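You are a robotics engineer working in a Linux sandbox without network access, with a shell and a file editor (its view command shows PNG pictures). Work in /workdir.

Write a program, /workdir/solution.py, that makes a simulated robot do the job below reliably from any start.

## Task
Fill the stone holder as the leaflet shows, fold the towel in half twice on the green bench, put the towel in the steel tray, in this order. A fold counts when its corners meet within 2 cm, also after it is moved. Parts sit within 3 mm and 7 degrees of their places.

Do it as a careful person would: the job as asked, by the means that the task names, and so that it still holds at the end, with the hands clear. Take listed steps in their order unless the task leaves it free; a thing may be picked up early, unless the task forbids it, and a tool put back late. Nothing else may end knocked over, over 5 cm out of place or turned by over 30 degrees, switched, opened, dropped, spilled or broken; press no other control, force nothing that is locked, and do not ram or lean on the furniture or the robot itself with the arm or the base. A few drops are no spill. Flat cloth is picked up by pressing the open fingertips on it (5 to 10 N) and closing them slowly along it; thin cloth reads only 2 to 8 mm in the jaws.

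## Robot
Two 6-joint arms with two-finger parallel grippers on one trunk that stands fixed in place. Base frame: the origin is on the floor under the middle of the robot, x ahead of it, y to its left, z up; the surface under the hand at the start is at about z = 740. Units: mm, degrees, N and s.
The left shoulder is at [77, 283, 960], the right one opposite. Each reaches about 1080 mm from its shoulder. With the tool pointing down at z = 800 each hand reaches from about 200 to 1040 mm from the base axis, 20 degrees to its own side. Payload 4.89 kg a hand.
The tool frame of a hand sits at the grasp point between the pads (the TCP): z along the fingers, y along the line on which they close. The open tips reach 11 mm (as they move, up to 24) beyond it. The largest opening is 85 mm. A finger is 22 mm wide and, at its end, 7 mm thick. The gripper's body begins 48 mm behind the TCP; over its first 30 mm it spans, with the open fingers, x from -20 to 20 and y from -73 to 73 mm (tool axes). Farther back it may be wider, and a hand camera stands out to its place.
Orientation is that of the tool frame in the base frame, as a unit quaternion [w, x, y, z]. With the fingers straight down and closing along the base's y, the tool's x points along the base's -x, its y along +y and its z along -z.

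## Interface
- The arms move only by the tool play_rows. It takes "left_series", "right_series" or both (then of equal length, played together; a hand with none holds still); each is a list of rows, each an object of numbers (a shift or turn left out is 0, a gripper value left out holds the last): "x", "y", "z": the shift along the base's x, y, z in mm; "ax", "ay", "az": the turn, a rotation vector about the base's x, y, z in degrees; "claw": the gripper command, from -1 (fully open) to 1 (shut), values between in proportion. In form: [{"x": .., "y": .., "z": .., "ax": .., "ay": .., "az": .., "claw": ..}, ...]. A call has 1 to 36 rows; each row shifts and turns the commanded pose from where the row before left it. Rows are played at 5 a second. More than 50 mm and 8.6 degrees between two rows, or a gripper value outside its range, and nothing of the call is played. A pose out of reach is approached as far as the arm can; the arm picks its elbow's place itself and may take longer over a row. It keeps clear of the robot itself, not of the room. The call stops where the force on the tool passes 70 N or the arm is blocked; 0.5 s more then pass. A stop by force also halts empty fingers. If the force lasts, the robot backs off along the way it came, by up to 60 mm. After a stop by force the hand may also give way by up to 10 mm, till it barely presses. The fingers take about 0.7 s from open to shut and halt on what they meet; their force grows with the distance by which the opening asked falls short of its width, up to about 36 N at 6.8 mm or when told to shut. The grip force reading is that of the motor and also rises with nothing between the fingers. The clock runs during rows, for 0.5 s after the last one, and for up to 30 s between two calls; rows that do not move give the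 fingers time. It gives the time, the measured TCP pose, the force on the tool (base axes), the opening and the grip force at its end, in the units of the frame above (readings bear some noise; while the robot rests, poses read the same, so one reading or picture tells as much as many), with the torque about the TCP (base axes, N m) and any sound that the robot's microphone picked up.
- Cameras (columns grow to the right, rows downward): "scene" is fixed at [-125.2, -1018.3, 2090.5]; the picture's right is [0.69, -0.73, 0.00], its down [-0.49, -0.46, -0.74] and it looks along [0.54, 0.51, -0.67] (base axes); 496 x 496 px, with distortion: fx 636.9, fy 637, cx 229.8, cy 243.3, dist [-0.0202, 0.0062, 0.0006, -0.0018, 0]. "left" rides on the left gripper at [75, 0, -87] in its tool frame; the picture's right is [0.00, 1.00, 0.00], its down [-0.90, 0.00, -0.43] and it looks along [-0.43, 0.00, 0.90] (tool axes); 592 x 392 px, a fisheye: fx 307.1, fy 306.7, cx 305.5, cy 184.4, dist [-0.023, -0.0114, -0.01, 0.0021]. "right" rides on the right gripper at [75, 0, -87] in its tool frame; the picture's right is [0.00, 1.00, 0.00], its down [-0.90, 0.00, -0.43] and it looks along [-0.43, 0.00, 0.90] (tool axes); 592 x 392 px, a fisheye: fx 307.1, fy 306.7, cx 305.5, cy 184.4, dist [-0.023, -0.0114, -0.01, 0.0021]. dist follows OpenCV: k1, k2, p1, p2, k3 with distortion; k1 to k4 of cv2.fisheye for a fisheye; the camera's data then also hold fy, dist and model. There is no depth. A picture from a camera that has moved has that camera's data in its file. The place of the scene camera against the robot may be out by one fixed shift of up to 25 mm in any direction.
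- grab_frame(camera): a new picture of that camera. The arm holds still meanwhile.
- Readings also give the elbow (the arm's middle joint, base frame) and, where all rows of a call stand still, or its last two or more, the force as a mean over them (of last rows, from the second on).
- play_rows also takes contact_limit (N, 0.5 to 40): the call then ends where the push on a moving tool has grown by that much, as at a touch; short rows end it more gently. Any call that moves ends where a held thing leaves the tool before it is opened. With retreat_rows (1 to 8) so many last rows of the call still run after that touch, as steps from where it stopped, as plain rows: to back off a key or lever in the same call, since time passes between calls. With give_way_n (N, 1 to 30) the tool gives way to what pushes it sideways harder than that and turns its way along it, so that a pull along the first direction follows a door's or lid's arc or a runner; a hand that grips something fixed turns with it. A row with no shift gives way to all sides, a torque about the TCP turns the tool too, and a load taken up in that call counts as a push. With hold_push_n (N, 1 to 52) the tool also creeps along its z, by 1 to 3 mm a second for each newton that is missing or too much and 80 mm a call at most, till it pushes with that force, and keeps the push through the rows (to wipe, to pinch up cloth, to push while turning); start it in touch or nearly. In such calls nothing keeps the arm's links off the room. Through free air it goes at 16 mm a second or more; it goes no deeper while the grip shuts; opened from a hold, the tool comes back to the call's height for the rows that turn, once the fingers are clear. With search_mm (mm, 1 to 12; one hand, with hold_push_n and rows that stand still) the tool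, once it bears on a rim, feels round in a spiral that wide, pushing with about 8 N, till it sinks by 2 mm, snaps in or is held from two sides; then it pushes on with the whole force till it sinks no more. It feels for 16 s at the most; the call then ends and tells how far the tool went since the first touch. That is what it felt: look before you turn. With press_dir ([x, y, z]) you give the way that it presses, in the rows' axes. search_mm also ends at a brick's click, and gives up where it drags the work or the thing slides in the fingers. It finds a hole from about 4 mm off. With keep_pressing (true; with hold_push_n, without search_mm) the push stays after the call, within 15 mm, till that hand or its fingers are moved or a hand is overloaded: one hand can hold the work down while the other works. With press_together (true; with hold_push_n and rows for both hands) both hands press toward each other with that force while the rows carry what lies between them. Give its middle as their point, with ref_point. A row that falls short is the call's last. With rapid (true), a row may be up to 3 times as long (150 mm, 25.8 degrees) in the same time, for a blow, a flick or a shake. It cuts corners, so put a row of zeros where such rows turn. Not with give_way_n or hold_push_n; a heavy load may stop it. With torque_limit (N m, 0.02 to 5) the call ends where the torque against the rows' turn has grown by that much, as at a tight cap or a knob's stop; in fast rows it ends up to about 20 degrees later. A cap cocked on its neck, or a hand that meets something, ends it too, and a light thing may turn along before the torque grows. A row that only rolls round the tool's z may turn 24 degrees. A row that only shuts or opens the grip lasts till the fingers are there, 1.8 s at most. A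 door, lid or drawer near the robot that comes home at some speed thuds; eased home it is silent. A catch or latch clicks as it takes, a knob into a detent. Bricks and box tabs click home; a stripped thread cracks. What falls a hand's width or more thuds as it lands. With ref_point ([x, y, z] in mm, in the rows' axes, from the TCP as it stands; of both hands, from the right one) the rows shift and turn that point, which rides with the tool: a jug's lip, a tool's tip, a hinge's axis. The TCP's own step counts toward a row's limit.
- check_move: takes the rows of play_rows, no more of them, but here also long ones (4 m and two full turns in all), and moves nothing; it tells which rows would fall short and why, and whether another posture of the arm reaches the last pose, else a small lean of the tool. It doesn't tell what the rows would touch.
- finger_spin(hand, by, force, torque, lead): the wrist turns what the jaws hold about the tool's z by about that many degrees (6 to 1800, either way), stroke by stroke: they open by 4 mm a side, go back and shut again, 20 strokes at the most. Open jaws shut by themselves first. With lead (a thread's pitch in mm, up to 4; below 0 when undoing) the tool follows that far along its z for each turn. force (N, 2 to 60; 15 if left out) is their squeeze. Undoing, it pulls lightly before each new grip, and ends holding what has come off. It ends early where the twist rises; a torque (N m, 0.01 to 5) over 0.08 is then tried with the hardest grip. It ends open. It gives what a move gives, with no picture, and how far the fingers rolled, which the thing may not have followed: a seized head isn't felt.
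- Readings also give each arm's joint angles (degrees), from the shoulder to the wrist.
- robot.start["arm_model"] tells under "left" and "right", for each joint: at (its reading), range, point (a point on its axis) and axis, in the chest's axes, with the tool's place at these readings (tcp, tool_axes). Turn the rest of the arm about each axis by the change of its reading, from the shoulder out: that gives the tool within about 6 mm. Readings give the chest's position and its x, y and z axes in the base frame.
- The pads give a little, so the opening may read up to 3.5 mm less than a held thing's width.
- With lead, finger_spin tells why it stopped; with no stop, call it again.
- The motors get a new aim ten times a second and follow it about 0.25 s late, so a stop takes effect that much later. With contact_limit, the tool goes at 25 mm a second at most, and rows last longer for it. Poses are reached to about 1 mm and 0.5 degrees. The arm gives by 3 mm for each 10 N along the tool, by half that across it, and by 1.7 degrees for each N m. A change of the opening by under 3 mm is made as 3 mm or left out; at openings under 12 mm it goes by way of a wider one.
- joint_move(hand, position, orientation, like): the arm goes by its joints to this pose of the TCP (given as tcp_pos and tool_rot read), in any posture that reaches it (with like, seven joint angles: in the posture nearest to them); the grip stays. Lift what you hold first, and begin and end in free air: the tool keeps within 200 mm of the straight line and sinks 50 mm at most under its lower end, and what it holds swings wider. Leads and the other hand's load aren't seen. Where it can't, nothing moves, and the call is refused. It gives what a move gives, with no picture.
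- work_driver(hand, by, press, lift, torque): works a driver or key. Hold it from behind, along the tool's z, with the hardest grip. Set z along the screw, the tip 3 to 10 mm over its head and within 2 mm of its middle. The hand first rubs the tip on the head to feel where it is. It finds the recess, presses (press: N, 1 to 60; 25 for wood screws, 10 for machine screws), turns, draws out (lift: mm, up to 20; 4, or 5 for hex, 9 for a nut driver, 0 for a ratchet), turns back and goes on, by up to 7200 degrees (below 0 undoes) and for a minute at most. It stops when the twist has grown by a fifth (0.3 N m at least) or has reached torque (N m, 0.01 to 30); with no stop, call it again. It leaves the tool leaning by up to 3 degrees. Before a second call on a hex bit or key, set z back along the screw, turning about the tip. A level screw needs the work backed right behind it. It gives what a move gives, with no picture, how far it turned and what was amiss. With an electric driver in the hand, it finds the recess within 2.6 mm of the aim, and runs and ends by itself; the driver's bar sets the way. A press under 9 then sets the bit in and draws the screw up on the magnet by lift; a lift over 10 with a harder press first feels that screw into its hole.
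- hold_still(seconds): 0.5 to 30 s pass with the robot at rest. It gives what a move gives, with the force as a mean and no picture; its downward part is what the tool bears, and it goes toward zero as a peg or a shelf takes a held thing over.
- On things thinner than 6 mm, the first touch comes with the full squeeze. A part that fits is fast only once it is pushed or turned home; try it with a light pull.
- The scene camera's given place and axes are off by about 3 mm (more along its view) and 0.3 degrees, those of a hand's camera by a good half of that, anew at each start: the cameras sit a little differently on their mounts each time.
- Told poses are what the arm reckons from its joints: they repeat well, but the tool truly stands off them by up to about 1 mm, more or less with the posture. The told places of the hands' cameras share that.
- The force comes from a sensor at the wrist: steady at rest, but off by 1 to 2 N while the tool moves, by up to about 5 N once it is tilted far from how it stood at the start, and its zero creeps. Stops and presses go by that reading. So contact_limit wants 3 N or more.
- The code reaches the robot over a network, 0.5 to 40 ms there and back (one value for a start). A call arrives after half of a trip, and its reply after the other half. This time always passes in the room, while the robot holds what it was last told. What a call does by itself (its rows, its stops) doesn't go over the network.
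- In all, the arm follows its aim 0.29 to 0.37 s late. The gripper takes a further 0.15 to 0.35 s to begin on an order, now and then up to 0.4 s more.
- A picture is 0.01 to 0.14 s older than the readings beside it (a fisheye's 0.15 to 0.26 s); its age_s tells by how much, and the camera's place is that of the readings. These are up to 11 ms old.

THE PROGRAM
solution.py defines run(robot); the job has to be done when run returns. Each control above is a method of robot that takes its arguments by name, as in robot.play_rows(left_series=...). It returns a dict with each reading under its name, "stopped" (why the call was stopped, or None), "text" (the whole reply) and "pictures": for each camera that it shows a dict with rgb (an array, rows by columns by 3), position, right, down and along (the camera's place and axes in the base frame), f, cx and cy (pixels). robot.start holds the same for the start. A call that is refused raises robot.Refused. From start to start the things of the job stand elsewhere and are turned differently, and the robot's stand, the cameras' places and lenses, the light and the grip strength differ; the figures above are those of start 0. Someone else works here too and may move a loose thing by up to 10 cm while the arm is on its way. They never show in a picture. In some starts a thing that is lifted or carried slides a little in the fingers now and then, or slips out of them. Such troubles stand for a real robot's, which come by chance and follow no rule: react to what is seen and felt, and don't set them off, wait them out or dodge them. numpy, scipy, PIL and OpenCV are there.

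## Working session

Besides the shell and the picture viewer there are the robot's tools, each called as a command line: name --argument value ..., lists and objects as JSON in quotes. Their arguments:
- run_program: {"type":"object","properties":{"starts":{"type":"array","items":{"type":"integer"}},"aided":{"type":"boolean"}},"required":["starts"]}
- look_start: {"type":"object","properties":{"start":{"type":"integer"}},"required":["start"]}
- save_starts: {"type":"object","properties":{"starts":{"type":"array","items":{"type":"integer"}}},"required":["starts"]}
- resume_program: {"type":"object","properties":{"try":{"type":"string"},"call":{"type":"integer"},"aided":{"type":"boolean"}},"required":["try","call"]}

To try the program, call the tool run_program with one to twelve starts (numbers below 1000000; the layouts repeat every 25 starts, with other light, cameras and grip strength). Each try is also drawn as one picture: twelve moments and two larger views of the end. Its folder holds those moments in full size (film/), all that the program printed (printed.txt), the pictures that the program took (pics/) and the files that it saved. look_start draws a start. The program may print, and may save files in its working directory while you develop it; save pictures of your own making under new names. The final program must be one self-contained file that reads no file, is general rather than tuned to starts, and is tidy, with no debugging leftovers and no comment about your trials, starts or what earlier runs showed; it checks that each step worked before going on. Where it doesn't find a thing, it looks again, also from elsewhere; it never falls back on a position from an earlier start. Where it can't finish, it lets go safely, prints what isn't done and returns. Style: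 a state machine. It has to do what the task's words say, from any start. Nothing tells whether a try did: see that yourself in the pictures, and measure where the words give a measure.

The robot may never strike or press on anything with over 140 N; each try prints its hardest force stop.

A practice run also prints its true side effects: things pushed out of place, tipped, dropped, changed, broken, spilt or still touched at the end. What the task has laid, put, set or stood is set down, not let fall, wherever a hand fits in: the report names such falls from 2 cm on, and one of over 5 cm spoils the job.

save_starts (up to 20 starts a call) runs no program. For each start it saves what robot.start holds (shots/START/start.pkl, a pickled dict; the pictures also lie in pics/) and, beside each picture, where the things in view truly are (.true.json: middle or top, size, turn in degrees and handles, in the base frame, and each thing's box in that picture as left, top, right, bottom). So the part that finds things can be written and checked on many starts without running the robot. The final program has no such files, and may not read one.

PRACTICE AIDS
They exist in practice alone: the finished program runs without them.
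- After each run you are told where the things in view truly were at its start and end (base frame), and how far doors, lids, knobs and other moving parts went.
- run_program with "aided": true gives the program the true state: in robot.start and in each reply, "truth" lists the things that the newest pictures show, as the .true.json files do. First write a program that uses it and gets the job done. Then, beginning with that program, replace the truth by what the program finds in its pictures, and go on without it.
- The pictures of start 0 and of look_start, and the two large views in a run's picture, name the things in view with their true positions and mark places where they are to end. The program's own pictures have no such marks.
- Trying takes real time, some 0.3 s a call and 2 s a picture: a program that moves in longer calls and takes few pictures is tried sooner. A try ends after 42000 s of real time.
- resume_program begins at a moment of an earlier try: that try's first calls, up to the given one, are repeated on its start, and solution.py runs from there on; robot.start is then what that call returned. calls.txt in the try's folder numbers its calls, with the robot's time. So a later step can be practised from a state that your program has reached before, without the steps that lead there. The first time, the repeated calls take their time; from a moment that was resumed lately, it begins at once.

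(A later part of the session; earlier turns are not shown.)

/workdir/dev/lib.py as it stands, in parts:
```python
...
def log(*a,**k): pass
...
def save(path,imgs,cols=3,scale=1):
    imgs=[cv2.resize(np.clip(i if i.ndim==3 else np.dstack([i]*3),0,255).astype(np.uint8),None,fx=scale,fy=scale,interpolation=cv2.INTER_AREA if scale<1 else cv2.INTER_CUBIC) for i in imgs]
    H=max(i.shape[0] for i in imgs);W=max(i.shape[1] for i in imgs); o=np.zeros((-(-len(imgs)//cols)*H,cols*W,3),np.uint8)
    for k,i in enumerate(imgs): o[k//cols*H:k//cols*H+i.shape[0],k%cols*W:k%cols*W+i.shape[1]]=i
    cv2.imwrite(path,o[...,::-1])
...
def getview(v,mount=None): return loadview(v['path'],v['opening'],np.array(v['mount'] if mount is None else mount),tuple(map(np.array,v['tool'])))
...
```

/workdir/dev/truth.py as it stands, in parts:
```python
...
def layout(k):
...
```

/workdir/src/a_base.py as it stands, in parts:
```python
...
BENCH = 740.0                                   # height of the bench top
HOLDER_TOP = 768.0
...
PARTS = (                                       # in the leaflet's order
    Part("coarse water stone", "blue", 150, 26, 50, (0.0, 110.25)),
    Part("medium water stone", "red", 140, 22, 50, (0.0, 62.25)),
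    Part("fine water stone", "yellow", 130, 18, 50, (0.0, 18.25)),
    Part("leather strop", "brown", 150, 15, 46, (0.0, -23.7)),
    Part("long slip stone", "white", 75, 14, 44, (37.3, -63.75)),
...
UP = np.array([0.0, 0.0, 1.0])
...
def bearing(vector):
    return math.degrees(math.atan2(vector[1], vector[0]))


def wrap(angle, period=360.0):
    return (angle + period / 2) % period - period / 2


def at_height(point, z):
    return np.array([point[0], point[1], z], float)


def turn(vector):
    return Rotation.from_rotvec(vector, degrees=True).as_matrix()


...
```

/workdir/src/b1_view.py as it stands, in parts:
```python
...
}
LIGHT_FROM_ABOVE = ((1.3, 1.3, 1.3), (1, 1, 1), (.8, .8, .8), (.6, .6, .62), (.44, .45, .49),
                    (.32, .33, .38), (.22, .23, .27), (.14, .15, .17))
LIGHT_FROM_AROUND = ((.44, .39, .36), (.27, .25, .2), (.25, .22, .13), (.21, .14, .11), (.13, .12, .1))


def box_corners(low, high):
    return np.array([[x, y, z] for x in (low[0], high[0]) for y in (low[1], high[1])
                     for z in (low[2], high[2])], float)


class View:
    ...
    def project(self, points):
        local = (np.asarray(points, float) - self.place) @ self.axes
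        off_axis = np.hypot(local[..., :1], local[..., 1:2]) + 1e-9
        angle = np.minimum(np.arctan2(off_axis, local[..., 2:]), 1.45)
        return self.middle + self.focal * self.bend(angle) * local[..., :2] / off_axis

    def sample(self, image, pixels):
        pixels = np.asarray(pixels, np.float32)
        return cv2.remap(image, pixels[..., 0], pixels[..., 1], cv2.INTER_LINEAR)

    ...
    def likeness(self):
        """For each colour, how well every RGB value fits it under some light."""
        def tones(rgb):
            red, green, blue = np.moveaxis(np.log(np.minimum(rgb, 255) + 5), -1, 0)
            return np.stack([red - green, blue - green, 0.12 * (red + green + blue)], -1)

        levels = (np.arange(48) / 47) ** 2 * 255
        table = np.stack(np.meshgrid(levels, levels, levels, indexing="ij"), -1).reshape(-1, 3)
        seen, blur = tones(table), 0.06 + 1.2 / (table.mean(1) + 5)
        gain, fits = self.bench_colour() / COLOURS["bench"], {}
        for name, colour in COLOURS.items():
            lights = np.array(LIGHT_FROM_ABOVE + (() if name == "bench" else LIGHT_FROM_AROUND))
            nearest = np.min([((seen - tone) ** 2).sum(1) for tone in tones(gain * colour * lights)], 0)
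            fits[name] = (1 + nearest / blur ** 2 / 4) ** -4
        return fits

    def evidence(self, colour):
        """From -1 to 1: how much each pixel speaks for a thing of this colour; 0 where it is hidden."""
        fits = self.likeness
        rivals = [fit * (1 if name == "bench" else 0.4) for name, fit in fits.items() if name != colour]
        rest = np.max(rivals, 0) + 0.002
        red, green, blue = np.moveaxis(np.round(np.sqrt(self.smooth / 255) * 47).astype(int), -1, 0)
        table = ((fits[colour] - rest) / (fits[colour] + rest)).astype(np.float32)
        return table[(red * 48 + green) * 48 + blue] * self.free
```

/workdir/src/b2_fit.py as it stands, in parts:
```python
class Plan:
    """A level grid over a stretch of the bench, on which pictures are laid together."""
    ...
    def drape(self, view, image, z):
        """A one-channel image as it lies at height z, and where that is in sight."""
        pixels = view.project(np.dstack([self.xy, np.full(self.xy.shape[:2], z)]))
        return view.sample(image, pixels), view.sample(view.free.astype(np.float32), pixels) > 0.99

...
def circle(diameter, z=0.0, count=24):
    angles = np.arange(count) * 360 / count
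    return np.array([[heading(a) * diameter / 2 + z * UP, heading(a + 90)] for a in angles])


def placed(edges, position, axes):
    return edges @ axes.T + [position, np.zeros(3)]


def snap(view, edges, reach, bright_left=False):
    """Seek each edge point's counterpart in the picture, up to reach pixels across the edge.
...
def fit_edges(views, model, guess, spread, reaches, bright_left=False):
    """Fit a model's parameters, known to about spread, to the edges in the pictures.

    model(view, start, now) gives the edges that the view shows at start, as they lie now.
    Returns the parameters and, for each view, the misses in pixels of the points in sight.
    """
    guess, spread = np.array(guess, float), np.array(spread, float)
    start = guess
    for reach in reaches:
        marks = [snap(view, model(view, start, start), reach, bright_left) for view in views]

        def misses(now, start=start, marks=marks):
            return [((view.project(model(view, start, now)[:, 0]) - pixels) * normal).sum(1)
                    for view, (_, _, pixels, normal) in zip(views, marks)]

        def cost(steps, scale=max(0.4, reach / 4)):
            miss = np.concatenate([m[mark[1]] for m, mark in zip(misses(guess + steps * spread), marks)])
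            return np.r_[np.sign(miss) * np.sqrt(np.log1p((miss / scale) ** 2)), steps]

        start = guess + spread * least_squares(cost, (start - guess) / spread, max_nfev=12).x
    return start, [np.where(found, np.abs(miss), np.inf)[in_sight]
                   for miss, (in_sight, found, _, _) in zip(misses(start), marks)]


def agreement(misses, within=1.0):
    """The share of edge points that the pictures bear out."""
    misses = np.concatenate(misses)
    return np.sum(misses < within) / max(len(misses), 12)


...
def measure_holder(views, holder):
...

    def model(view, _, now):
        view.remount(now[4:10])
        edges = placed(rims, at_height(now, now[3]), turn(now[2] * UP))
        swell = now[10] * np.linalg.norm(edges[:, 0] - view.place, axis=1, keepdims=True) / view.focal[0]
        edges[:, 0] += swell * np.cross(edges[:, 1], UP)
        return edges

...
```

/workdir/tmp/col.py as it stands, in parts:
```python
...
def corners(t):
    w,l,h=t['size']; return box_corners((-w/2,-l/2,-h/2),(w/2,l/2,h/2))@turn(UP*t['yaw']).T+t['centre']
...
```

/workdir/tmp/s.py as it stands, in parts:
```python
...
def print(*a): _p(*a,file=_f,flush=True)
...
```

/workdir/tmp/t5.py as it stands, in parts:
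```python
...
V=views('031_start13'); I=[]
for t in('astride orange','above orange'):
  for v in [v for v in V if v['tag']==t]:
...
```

View /workdir/tmp/s.png

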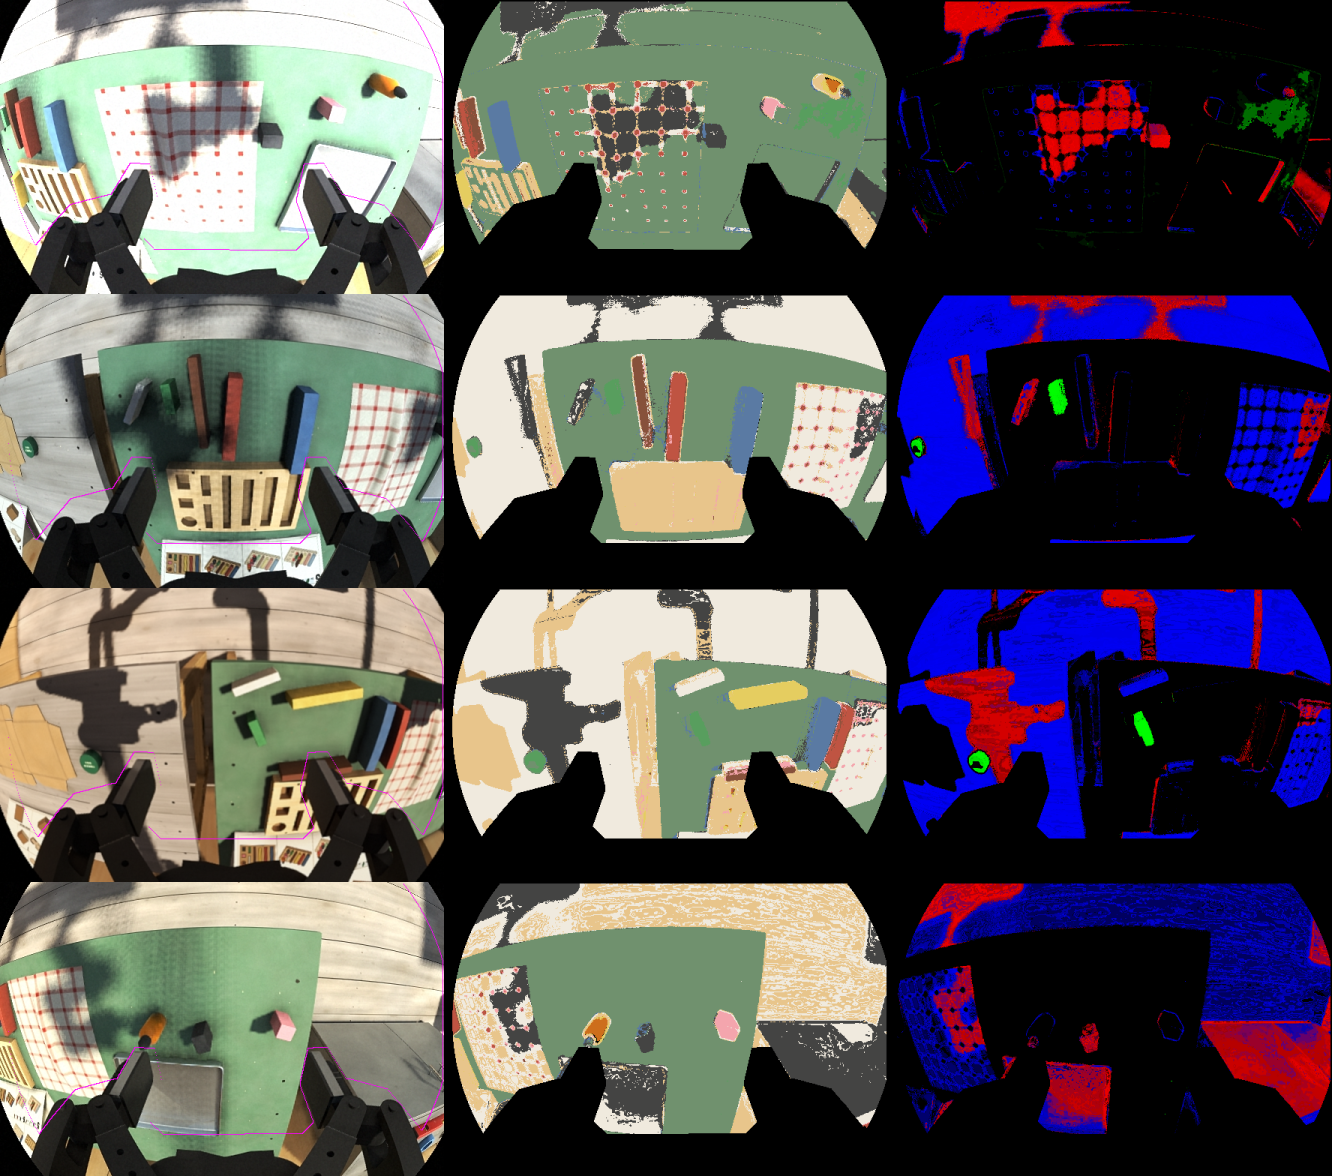

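```bash
cd /workdir; python3 - <<'E'
p='/workdir/src/b1_view.py'; s=open(p).read()
s=s.replace('''LIGHT_FROM_ABOVE = ((1.3, 1.3, 1.3), (1, 1, 1), (.8, .8, .8), (.6, .6, .62), (.44, .45, .49),
                    (.32, .33, .38), (.22, .23, .27), (.14, .15, .17))
LIGHT_FROM_AROUND = ((.44, .39, .36), (.27, .25, .2), (.25, .22, .13), (.21, .14, .11), (.13, .12, .1))
''','''LIGHT_FROM_ABOVE = ((1.05, 1.05, 1.05), (.9, .9, .9), (.75, .75, .75), (.6, .6, .62), (.44, .45, .49),
                    (.32, .33, .38), (.22, .23, .27), (.14, .15, .17))
LIGHT_FROM_AROUND = ((1.3, 1.3, 1.3), (.44, .39, .36), (.27, .25, .2), (.25, .22, .13), (.21, .14, .11),
                     (.13, .12, .1))
''')
s=s.replace('''            red, green, blue = np.moveaxis(np.log(np.minimum(rgb, 255) + 5), -1, 0)
''','''            rgb = np.minimum(rgb, 255)
            red, green, blue = np.log(rgb + 4 + 0.12 * rgb.max(1, keepdims=True)).T
''')
s=s.replace("0.06 + 1.2 / (table.mean(1) + 5)","0.055 + 1.0 / (table.mean(1) + 5)")
s=s.replace('''        fits = self.likeness
        rivals = [fit * (1 if name == "bench" else 0.4) for name, fit in fits.items() if name != colour]
        rest = np.max(rivals, 0) + 0.002
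        red, green, blue = np.moveaxis(np.round(np.sqrt(self.smooth / 255) * 47).astype(int), -1, 0)
        table = ((fits[colour] - rest) / (fits[colour] + rest)).astype(np.float32)
        return table[(red * 48 + green) * 48 + blue] * self.free
''','''        fits = self.likeness
        rivals = [fit * (1 if name == "bench" else 0.1 if {name, colour} == {"black", "white"} else 0.4)
                  for name, fit in fits.items() if name != colour]
        rest = np.max(rivals, 0) + 0.002
        red, green, blue = np.moveaxis(np.round(np.sqrt(self.smooth / 255) * 47).astype(int), -1, 0)
        table = ((fits[colour] - rest) / (fits[colour] + rest)).astype(np.float32)
        return table[(red * 48 + green) * 48 + blue] * self.free
''')
open(p,'w').write(s)
E
cat > src/b3_parts.py <<'E'
# ---------------------------------------------------------------- the parts

class Solid:
    """A convex body of one colour, its edges cut into pieces. Each piece knows its two faces' normals."""

    def __init__(self, colour, corners):
        self.colour, self.corners = colour, corners
        hull, pieces = ConvexHull(corners), []
        for face, (triangle, neighbours) in enumerate(zip(hull.simplices, hull.neighbors)):
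            for k, other in enumerate(neighbours):
                left, right = hull.equations[[face, other], :3]
                start, end = corners[np.delete(triangle, k)]
                if left @ right < 0.9999 and np.cross(left, right) @ (end - start) * (other - face) != 0 and other > face:
                    if np.cross(left, right) @ (end - start) < 0:
                        left, right = right, left
                    count = max(1, round(np.linalg.norm(end - start) / 6))
                    step = (end - start) / count
                    pieces += [(start + (n + 0.5) * step, step, left, right) for n in range(count)]
        self.middles, self.steps, self.left, self.right = np.moveaxis(np.array(pieces), 1, 0)

    def facing(self, camera):
        """Whether the faces left and right of each piece are turned to the camera (in own axes)."""
        return [camera @ normals.T > (self.middles * normals).sum(1) for normals in (self.left, self.right)]

    def edges(self, camera):
        """The outline and the creases that the camera sees."""
        left, right = self.facing(camera)
        shown = (left != right) | (left & ((self.left * self.right).sum(1) < 0.2))
        ways = self.steps / np.linalg.norm(self.steps, axis=1, keepdims=True)
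        return np.stack([self.middles, ways], 1)[shown]

    def sums(self, view, running, middles, axes):
        """For many poses: an image's sum over the outline's inside (from its running sums), and its area."""
        left, right = self.facing(np.einsum("ni,nij->nj", view.place - middles, axes))
        points = middles[:, None] + self.middles @ axes.transpose(0, 2, 1)
        pixels = view.project(points)
        rise = (view.project(points + 0.1 * self.steps @ axes.transpose(0, 2, 1)) - pixels)[..., 1] * 10
        weights = rise * (right.astype(float) - left)
        pixels = np.clip(pixels, 0, [running.shape[1] - 1, running.shape[0] - 1])
        return (view.sample(running, pixels) * weights[..., None]).sum(1).T


@cache
def solids(part):
    """A part's bodies about its middle, in its own axes: length, width and height."""
    if not part.round:
        half = np.array([part.length, part.width, part.height]) / 2
        return (Solid(part.colour, box_corners(-half, half)),)

    def turned(*profile):
        return np.vstack([circle(diameter, z - part.height / 2, 20)[:, 0] for z, diameter in profile])

    return (Solid(part.colour, turned((0, part.width), (62, part.width), (76, 19))),
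            Solid("black", turned((76, 19), (88, 19), (part.height, 6))))


def corners_of(part, pose):
    return pose[0] + np.vstack([solid.corners for solid in solids(part)]) @ pose[1].T


def resting(part, xy, axes, floor=BENCH):
    """The pose in which the part, turned so, touches the floor."""
    return at_height(xy, floor - corners_of(part, (np.zeros(3), axes))[:, 2].min()), axes


class Sighting:
    """Judges and fits the poses of one part in a few pictures."""

    def __init__(self, part, views, others=()):
        self.part, self.views, self.others = part, views, others
        self.evidence = [{solid.colour: view.evidence(solid.colour) for solid in solids(part)} for view in views]
        self.running = [{colour: np.dstack([image, view.free]).cumsum(1, dtype=np.float32)
                         for colour, image in images.items()} for view, images in zip(views, self.evidence)]
        self.random = np.random.default_rng(0)

    def colour_sums(self, middles, axes):
        """For many poses: the evidence within the outlines and the pixels there, over all pictures."""
        return sum(solid.sums(view, running[solid.colour], middles, axes)
                   for view, running in zip(self.views, self.running) for solid in solids(self.part))

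    def by_colour(self, pose, spread, frame, pivot):
        """Narrow down the pose whose outlines hold the most of the part's colour."""
        mean, spread = np.zeros(6), np.array(spread, float)
        for _ in range(7):
            steps = mean + spread * self.random.standard_normal((120, 6))
            score = self.colour_sums(*stepped(pose, steps, frame, pivot))[0]
            best = steps[np.argsort(-score)[:15]]
            mean, spread = best.mean(0), 0.4 * spread + 0.6 * best.std(0)
        return stepped(pose, mean, frame, pivot)

    def by_edges(self, pose, spread, frame, pivot):
        """The pose that fits the edges best, and how far they bear it out."""
        shown = {}
        for view in self.views:
            edges = np.vstack([solid.edges((view.place - pose[0]) @ pose[1]) for solid in solids(self.part)])
            shown[view] = edges[~hidden(view.place, placed(edges, *pose)[:, 0], self.others)]

        def model(view, steps):
            return placed(shown[view], *stepped(pose, steps, frame, pivot))

        views = [view for view in self.views if len(shown[view]) > 4]
        if not views:
            return pose, 0.0
        steps, misses = fit_edges(views, model, np.zeros(6), spread, (5, 3, 2))
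        return stepped(pose, steps, frame, pivot), agreement(misses)

    def fit(self, pose, spread, frame=np.eye(3), pivot=None):
        """Refine a pose, known to about spread along and about the frame's axes; also rates it (0 to 1)."""
        pivot = pose[0] if pivot is None else pivot
        rough = self.by_colour(pose, spread, frame, pivot)
        fits = []
        for start in (pose, rough):
            found, borne_out = self.by_edges(start, spread, frame, pivot)
            evidence, area = self.colour_sums(found[0][None], found[1][None])[:, 0]
            coloured = (1 + evidence / max(area, 150)) / 2 if area > 150 else 0.0
            fits.append((borne_out * min(1.0, coloured / 0.7), found))
        rating, found = max(fits, key=lambda fit: fit[0])
        return found, rating

    def spots(self, plan, count=3):
        """Where the part's colour gathers on the bench, best first."""
        total, seen = 0.0, 0
        for view, images in zip(self.views, self.evidence):
            for z in (BENCH + 8, BENCH + 20, BENCH + 36):
                values, in_sight = plan.drape(view, images[self.part.colour], z)
                total, seen = total + np.maximum(values, -0.3) * in_sight, seen + in_sight
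        layer = ((total - 0.3 * np.maximum(6 - seen, 0)) / np.maximum(seen, 6)).astype(np.float32)
        size = math.sqrt(self.part.length * self.part.width) / 4 / plan.CELL
        peaks = cv2.GaussianBlur(layer, (0, 0), size) - 0.8 * cv2.GaussianBlur(layer, (0, 0), 3 * size)
        for _ in range(count):
            xy = plan.xy[np.unravel_index(peaks.argmax(), peaks.shape)]
            peaks[np.linalg.norm(plan.xy - xy, axis=2) < 30 + self.part.length / 3] = -np.inf
            yield xy

    def rough_pose(self, xy, rest, floor):
        """The best of many places and turns about a spot, for one way of resting."""
        count, reach = 900, 8 + max(self.part.length, self.part.height) / 7
        axes = turn(self.random.uniform(0, 360, (count, 1)) * UP) @ rest
        middles = resting(self.part, xy, rest, floor)[0] + self.random.normal(0, reach, (count, 3)) * [1, 1, 0]
        best = self.colour_sums(middles, axes)[0].argmax()
        return self.by_colour((middles[best], axes[best]), (6, 6, 0.1, 0.1, 0.1, 8), np.eye(3), middles[best])

    def search(self, plan):
        """Find the part on the bench: upright if it is, else lying or leaning anyhow."""
        spots, fits = list(self.spots(plan)), []
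        rests = [np.eye(3), turn([90, 0, 0])] + [turn([0, 90, 0])] * (not self.part.round)
        for spread, some_rests, floors in ((ON_THE_BENCH, rests[:1], [BENCH]), (ON_THE_BENCH, rests[1:], [BENCH]),
                                           (ANYHOW, rests, [BENCH, HOLDER_TOP])):
            for xy in spots if spread is ON_THE_BENCH else spots[:1]:
                fits += [self.fit(self.rough_pose(xy, rest, floor), spread) for rest in some_rests for floor in floors]
                pose, rating = max(fits, key=lambda fit: fit[1])
                if rating > SURE:
                    return pose, rating
        return pose, rating


ON_THE_BENCH = (4, 4, 0.3, 0.2, 0.2, 4)         # how well a pose is known: shifts, then turns
ANYHOW = (6, 6, 10, 14, 14, 6)
SURE, LIKELY = 0.62, 0.45                       # ratings of a fit


def stepped(pose, steps, frame, pivot):
    """A pose after a shift along and a turn about the frame's axes; steps may hold many."""
    rotation = turn(steps[..., 3:] @ frame.T)
    return pivot + rotation @ (pose[0] - pivot) + steps[..., :3] @ frame.T, rotation @ pose[1]


def hidden(camera, points, boxes):
    """Which points lie behind one of the boxes (middle, axes, half sizes) or in it."""
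    behind = np.zeros(len(points), bool)
    for middle, axes, half in boxes:
        start, rays = (camera - middle) @ axes, (points - camera) @ axes + 1e-9
        ends = np.sort([(-half - start) / rays, (half - start) / rays], axis=0)
        behind |= ends[0].max(1) < np.minimum(ends[1].min(1), 0.99)
    return behind
E
python3 - <<'E'
p='/workdir/src/b3_parts.py'; s=open(p).read()
s=s.replace("if left @ right < 0.9999 and np.cross(left, right) @ (end - start) * (other - face) != 0 and other > face:","if other > face and left @ right < 0.9999:")
open(p,'w').write(s)
p='/workdir/src/b2_fit.py'; s=open(p).read()
s=s.replace("model(view, start, now) gives the edges that the view shows at start, as they lie now.","model(view, parameters) gives the edges that the view shows: points and directions.")
s=s.replace("model(view, start, start)","model(view, start)").replace("def misses(now, start=start, marks=marks):","def misses(now, marks=marks):").replace("model(view, start, now)","model(view, now)").replace("def model(view, _, now):","def model(view, now):")
open(p,'w').write(s)
E
cat > tmp/t7.py <<'E'
exec(open('/workdir/dev/lib.py').read())
import time
def tpose(t): return np.array(t['centre'],float),turn(UP*(t['yaw']+90))
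def err(part,pose,t):
    c,A=tpose(t); d=(pose[0]-c)@A; a=wrap(bearing(pose[1][:,0])-t['yaw']-90,180)*(not part.round); return np.r_[d,a,np.degrees(np.arccos(min(1,abs(pose[1][2,2]))))]
if __name__=='__main__':
  for r in sorted(glob.glob('runs/03[12]*'))[int(sys.argv[1])::2]:
    V=views(r[5:]); m=[v for v in V if v['hand']=='right'][-1]['mount']; b=layout(int(r.split('start')[1]))['green bench']['top']
    W={'right':[getview(v,m) for v in V[:4]],'left':[getview(v) for v in V[9:13]]}; T=V[14]['T']; print(r)
    for k,p in enumerate(PARTS):
        t0=time.time(); h='right' if k<6 else 'left'; plan=Plan((b[0]-345,b[1]-590 if k<6 else b[1]),(b[0]+100,b[1] if k<6 else b[1]+590))
        pose,q=Sighting(p,W[h]).search(plan); e=err(p,pose,T[p.name]); print(f'  {p.colour:7}{q:.2f} {time.time()-t0:.1f}',e.round(1) if np.abs(e).max()>2 else '',end='')
    print()
E
export OMP_NUM_THREADS=1 OPENBLAS_NUM_THREADS=1; (python3 tmp/t7.py 0 > tmp/o0 2>&1 & python3 tmp/t7.py 1 > tmp/o1 2>&1; wait); cat tmp/o0 tmp/o1
```

```text
runs/031_start0
  blue   0.80 1.9   red    0.91 0.4 [-0.7 -2.1 -0.4 -0.4  0. ]  yellow 0.95 0.4   brown  0.88 0.4   white  0.89 0.5   green  0.83 0.3   black  0.73 1.7 [-4.2  3.6 -0.5  0.9  0.2]  pink   0.75 0.3 [ -4.9  -3.1  -0.  -86.7   0.1]  orange 0.62 7.6 [ 0.1 -4.6 -0.4 -0.   0.5]
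runs/032_start105
  blue   0.79 1.7   red    0.68 0.4   yellow 0.95 0.4   brown  0.83 0.4   white  0.91 0.5   green  0.74 0.3   black  0.75 1.6 [ 2.5 -2.8  0.5  2.9  0.2]  pink   0.82 0.3 [ 1.5 -3.6  0.2  0.8  0.2]  orange 0.63 0.8 [ 0.   3.1 -0.4 -0.   0.1]
runs/032_start160
  blue   0.82 1.7   red    0.80 0.7   yellow 0.88 0.3   brown  0.86 0.4   white  0.91 0.3   green  0.77 0.3   black  0.90 1.6 [ 3.4  1.8 -0.  -0.4  0.2]  pink   0.87 0.2 [ 2.5  3.3 -0.6  0.2  0.2]  orange 0.61 7.5 [-0.8  4.3 -2.2  0.   0.2]
runs/032_start217
  blue   0.90 1.8   red    0.88 0.4   yellow 0.94 0.4   brown  0.72 0.4   white  0.89 0.5   green  0.85 0.2   black  0.84 1.6 [ 2.3 -4.6 -0.3  2.4  0.6]  pink   0.87 0.3 [-0.8  4.8 -1.3  0.2  0.4]  orange 0.62 7.7 [-3.6  2.9 -2.1  0.   0.9]
runs/032_start27
  blue   0.83 1.7   red    0.88 0.4   yellow 0.85 0.3   brown  0.88 0.4   white  0.89 0.3   green  0.71 0.3   black  0.80 1.6 [ 1.2 -5.4 -0.6 -0.9  0.3]  pink   0.83 0.3 [ 5.9  0.6 -0.5  3.1  0.6]  orange 0.67 0.8 [-4.5  2.7 -1.3  0.   0.3]
runs/031_start13
  blue   0.84 1.9   red    0.87 0.4   yellow 0.89 0.3   brown  0.68 0.4   white  0.83 0.3   green  0.83 0.3   black  0.74 1.8   pink   0.71 0.3 [ -2.   -0.   -0.2 -86.3   0.1]  orange 0.63 7.6 
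runs/032_start132
  blue   0.82 1.7   red    0.83 0.4   yellow 0.87 0.3   brown  0.90 0.4   white  0.90 0.3   green  0.75 0.3   black  0.74 1.6 [-0.6  0.7  0.5  2.3  0.1]  pink   0.79 0.3   orange 0.62 0.8 
runs/032_start190
  blue   0.81 1.7   red    0.81 0.3   yellow 0.85 0.3   brown  0.96 0.3   white  0.60 3.4 [ 28.4  57.6  58.2 -42.6  83.7]  green  0.72 0.3   black  0.82 4.6 [ 1.8 -3.4 -3.4 -0.5  0.3]  pink   0.69 0.3 [-1.3 -2.3 -0.1 -1.6  0.6]  orange 0.60 7.5 [-2.1 -1.8 -4.   0.   0.7]
runs/032_start248
  blue   0.78 1.7   red    0.84 0.3   yellow 0.94 0.3 [-0.4  2.1 -0.   0.5  0.3]  brown  0.82 0.4   white  0.83 0.5   green  0.83 0.3   black  0.81 1.7 [0.5 2.1 0.2 0.3 0.3]  pink   0.62 0.3 [ 1.8 -1.4 -0.  86.   0.2]  orange 0.46 7.9 
runs/032_start53
  blue   0.88 1.6   red    0.93 0.3   yellow 0.90 0.3   brown  0.84 0.4   white  0.56 3.4 [-323.6 -200.6   -7.5  -58.3   52.6]  green  0.83 0.3   black  0.78 1.6 [ 4.  -1.2  0.4  2.9  0.2]  pink   0.91 0.3 [-2.7  3.  -0.2  1.2  0.3]  orange 0.62 7.2 [-3.9  1.1  0.8  0.   0.3]
```

```bash
cd /workdir; cat > tmp/t8.py <<'E'
exec(open('/workdir/tmp/t7.py').read().split("if __name__")[0])
I=[]
for r in ('032_start190','032_start53'):
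    V=views(r); m=[v for v in V if v['hand']=='right'][-1]['mount']; b=layout(int(r.split('start')[1]))['green bench']['top']
    W=[getview(v,m) for v in V[:4]]; p=PARTS[4]; S=Sighting(p,W); plan=Plan((b[0]-345,b[1]-590),(b[0]+100,b[1]))
    print([x for x in S.spots(plan,6)],V[14]['T'][p.name]['centre'],S.fit(tpose(V[14]['T'][p.name]),ON_THE_BENCH)[1])
    I+=[W[0].rgb,W[1].rgb,S.evidence[0]['white']*127+128,S.evidence[1]['white']*127+128]
save('tmp/s.png',I,4,.7)
E
python3 tmp/t8.py
```

```text
[array([ 590., -506.]), array([ 620., -102.]), array([628., -22.]), array([ 926., -132.]), array([ 630., -544.]), array([934., -46.])] [614.0, -522.0, 762.0] 0.8650793650793651
[array([1034.,  -78.]), array([646., -90.]), array([650., -10.]), array([1034., -134.]), array([1034., -432.]), array([1030., -224.])] [659.0, -162.0, 762.0] 0.8768115942028986
```

View /workdir/tmp/s.png

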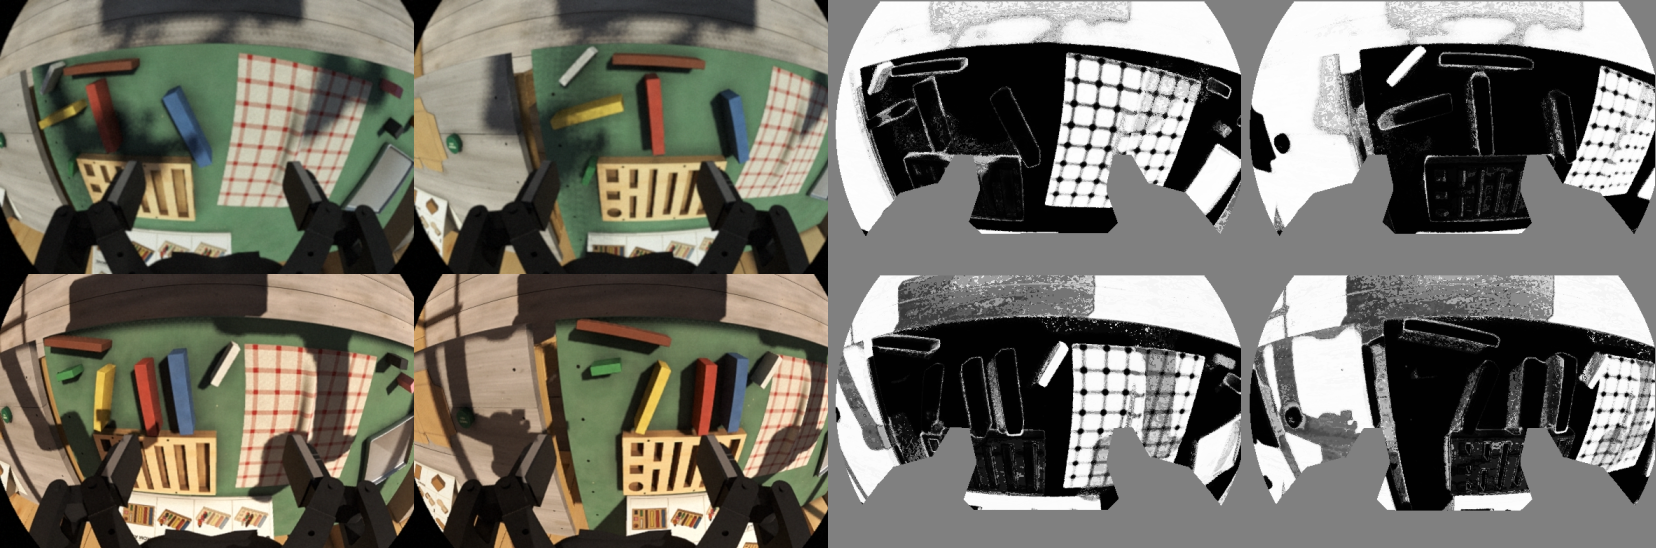

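```bash
cd /workdir; python3 - <<'E'
p='/workdir/src/b3_parts.py'; s=open(p).read()
s=s.replace('''        self.evidence = [{solid.colour: view.evidence(solid.colour) for solid in solids(part)} for view in views]
''','''        self.evidence = [{solid.colour: self.without_wide_patches(view, view.evidence(solid.colour))
                          for solid in solids(part)} for view in views]
''')
s=s.replace('''    def colour_sums(self''','''    def without_wide_patches(self, view, evidence):
        """Patches too wide to be the part (floor, towel, tray) say nothing about it."""
        girth = math.hypot(*sorted([self.part.length, self.part.width, self.part.height])[:2])
        radius = 0.6 * girth * view.focal[0] / max(view.place[2] - BENCH - 70, 50)
        patches = cv2.morphologyEx(((evidence > 0) | ~view.free).astype(np.uint8), cv2.MORPH_CLOSE, np.ones((7, 7)))
        cores = cv2.distanceTransform(patches, cv2.DIST_L2, 5) > radius
        wide = cv2.distanceTransform((~cores).astype(np.uint8), cv2.DIST_L2, 5) < radius + 3
        return np.where(wide, np.minimum(evidence, 0), evidence)

    def colour_sums(self''')
s=s.replace("def spots(self, plan, count=3)","def spots(self, plan, count=4)").replace("min(1.0, coloured / 0.7)","np.clip((coloured - 0.25) / 0.45, 0, 1)")
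open(p,'w').write(s)
E
cat > tmp/t9.py <<'E'
exec(open('/workdir/tmp/t7.py').read().split("if __name__")[0])
I=[]; p=PARTS[8]
for r in ('032_start27','032_start53','032_start105','032_start248'):
  V=views(r)
  for v in [v for v in V if v['tag'] in('above orange','over orange') and v['hand']=='right']:
    w=getview(v); S=Sighting(p,[w]); t=tpose(v['T'][p.name]); pose,q=S.fit(t,ON_THE_BENCH); print(err(p,pose,v['T'][p.name]),q)
    im=cv2.resize(w.rgb,None,fx=3,fy=3,interpolation=cv2.INTER_CUBIC)
    E=placed(np.vstack([s.edges((w.place-pose[0])@pose[1]) for s in solids(p)]),*pose); a,f,px,n=snap(w,E,3)
    for P,Q,a_,f_ in zip(w.project(E[:,0]),px,a,f):
        cv2.circle(im,tuple(np.round(P*3+1).astype(int)),2,(0,255,255) if a_ else (0,0,255),-1)
        if f_: cv2.circle(im,tuple(np.round(Q*3+1).astype(int)),2,(255,0,255),-1)
    m=(w.project(pose[0])*3).astype(int); I.append(np.pad(im,((300,300),(300,300),(0,0)))[m[1]+90:m[1]+590,m[0]+120:m[0]+480])
save('tmp/s.png',I,4,.9)
E
python3 tmp/t9.py
```

```text
[-1.28  0.45 -0.75 -0.    0.67] 0.671529152161653
[-0.22 -0.3  -1.26  0.    0.48] 0.5648204911714702
[ 0.33  0.18 -0.93  0.    0.34] 0.6697087379978255
[ 0.39 -0.1  -1.97  0.    0.41] 0.6624641518308364
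[ 0.52  1.39 -0.38 -0.    0.45] 0.6878800286816702
[-0.72  1.32 -0.99 -0.    0.29] 0.4937900588709065
[-1.09  0.39  0.13  0.    0.16] 0.6975689771753819
[ 0.03  1.49  0.03 -0.    0.11] 0.44247660628385466
```

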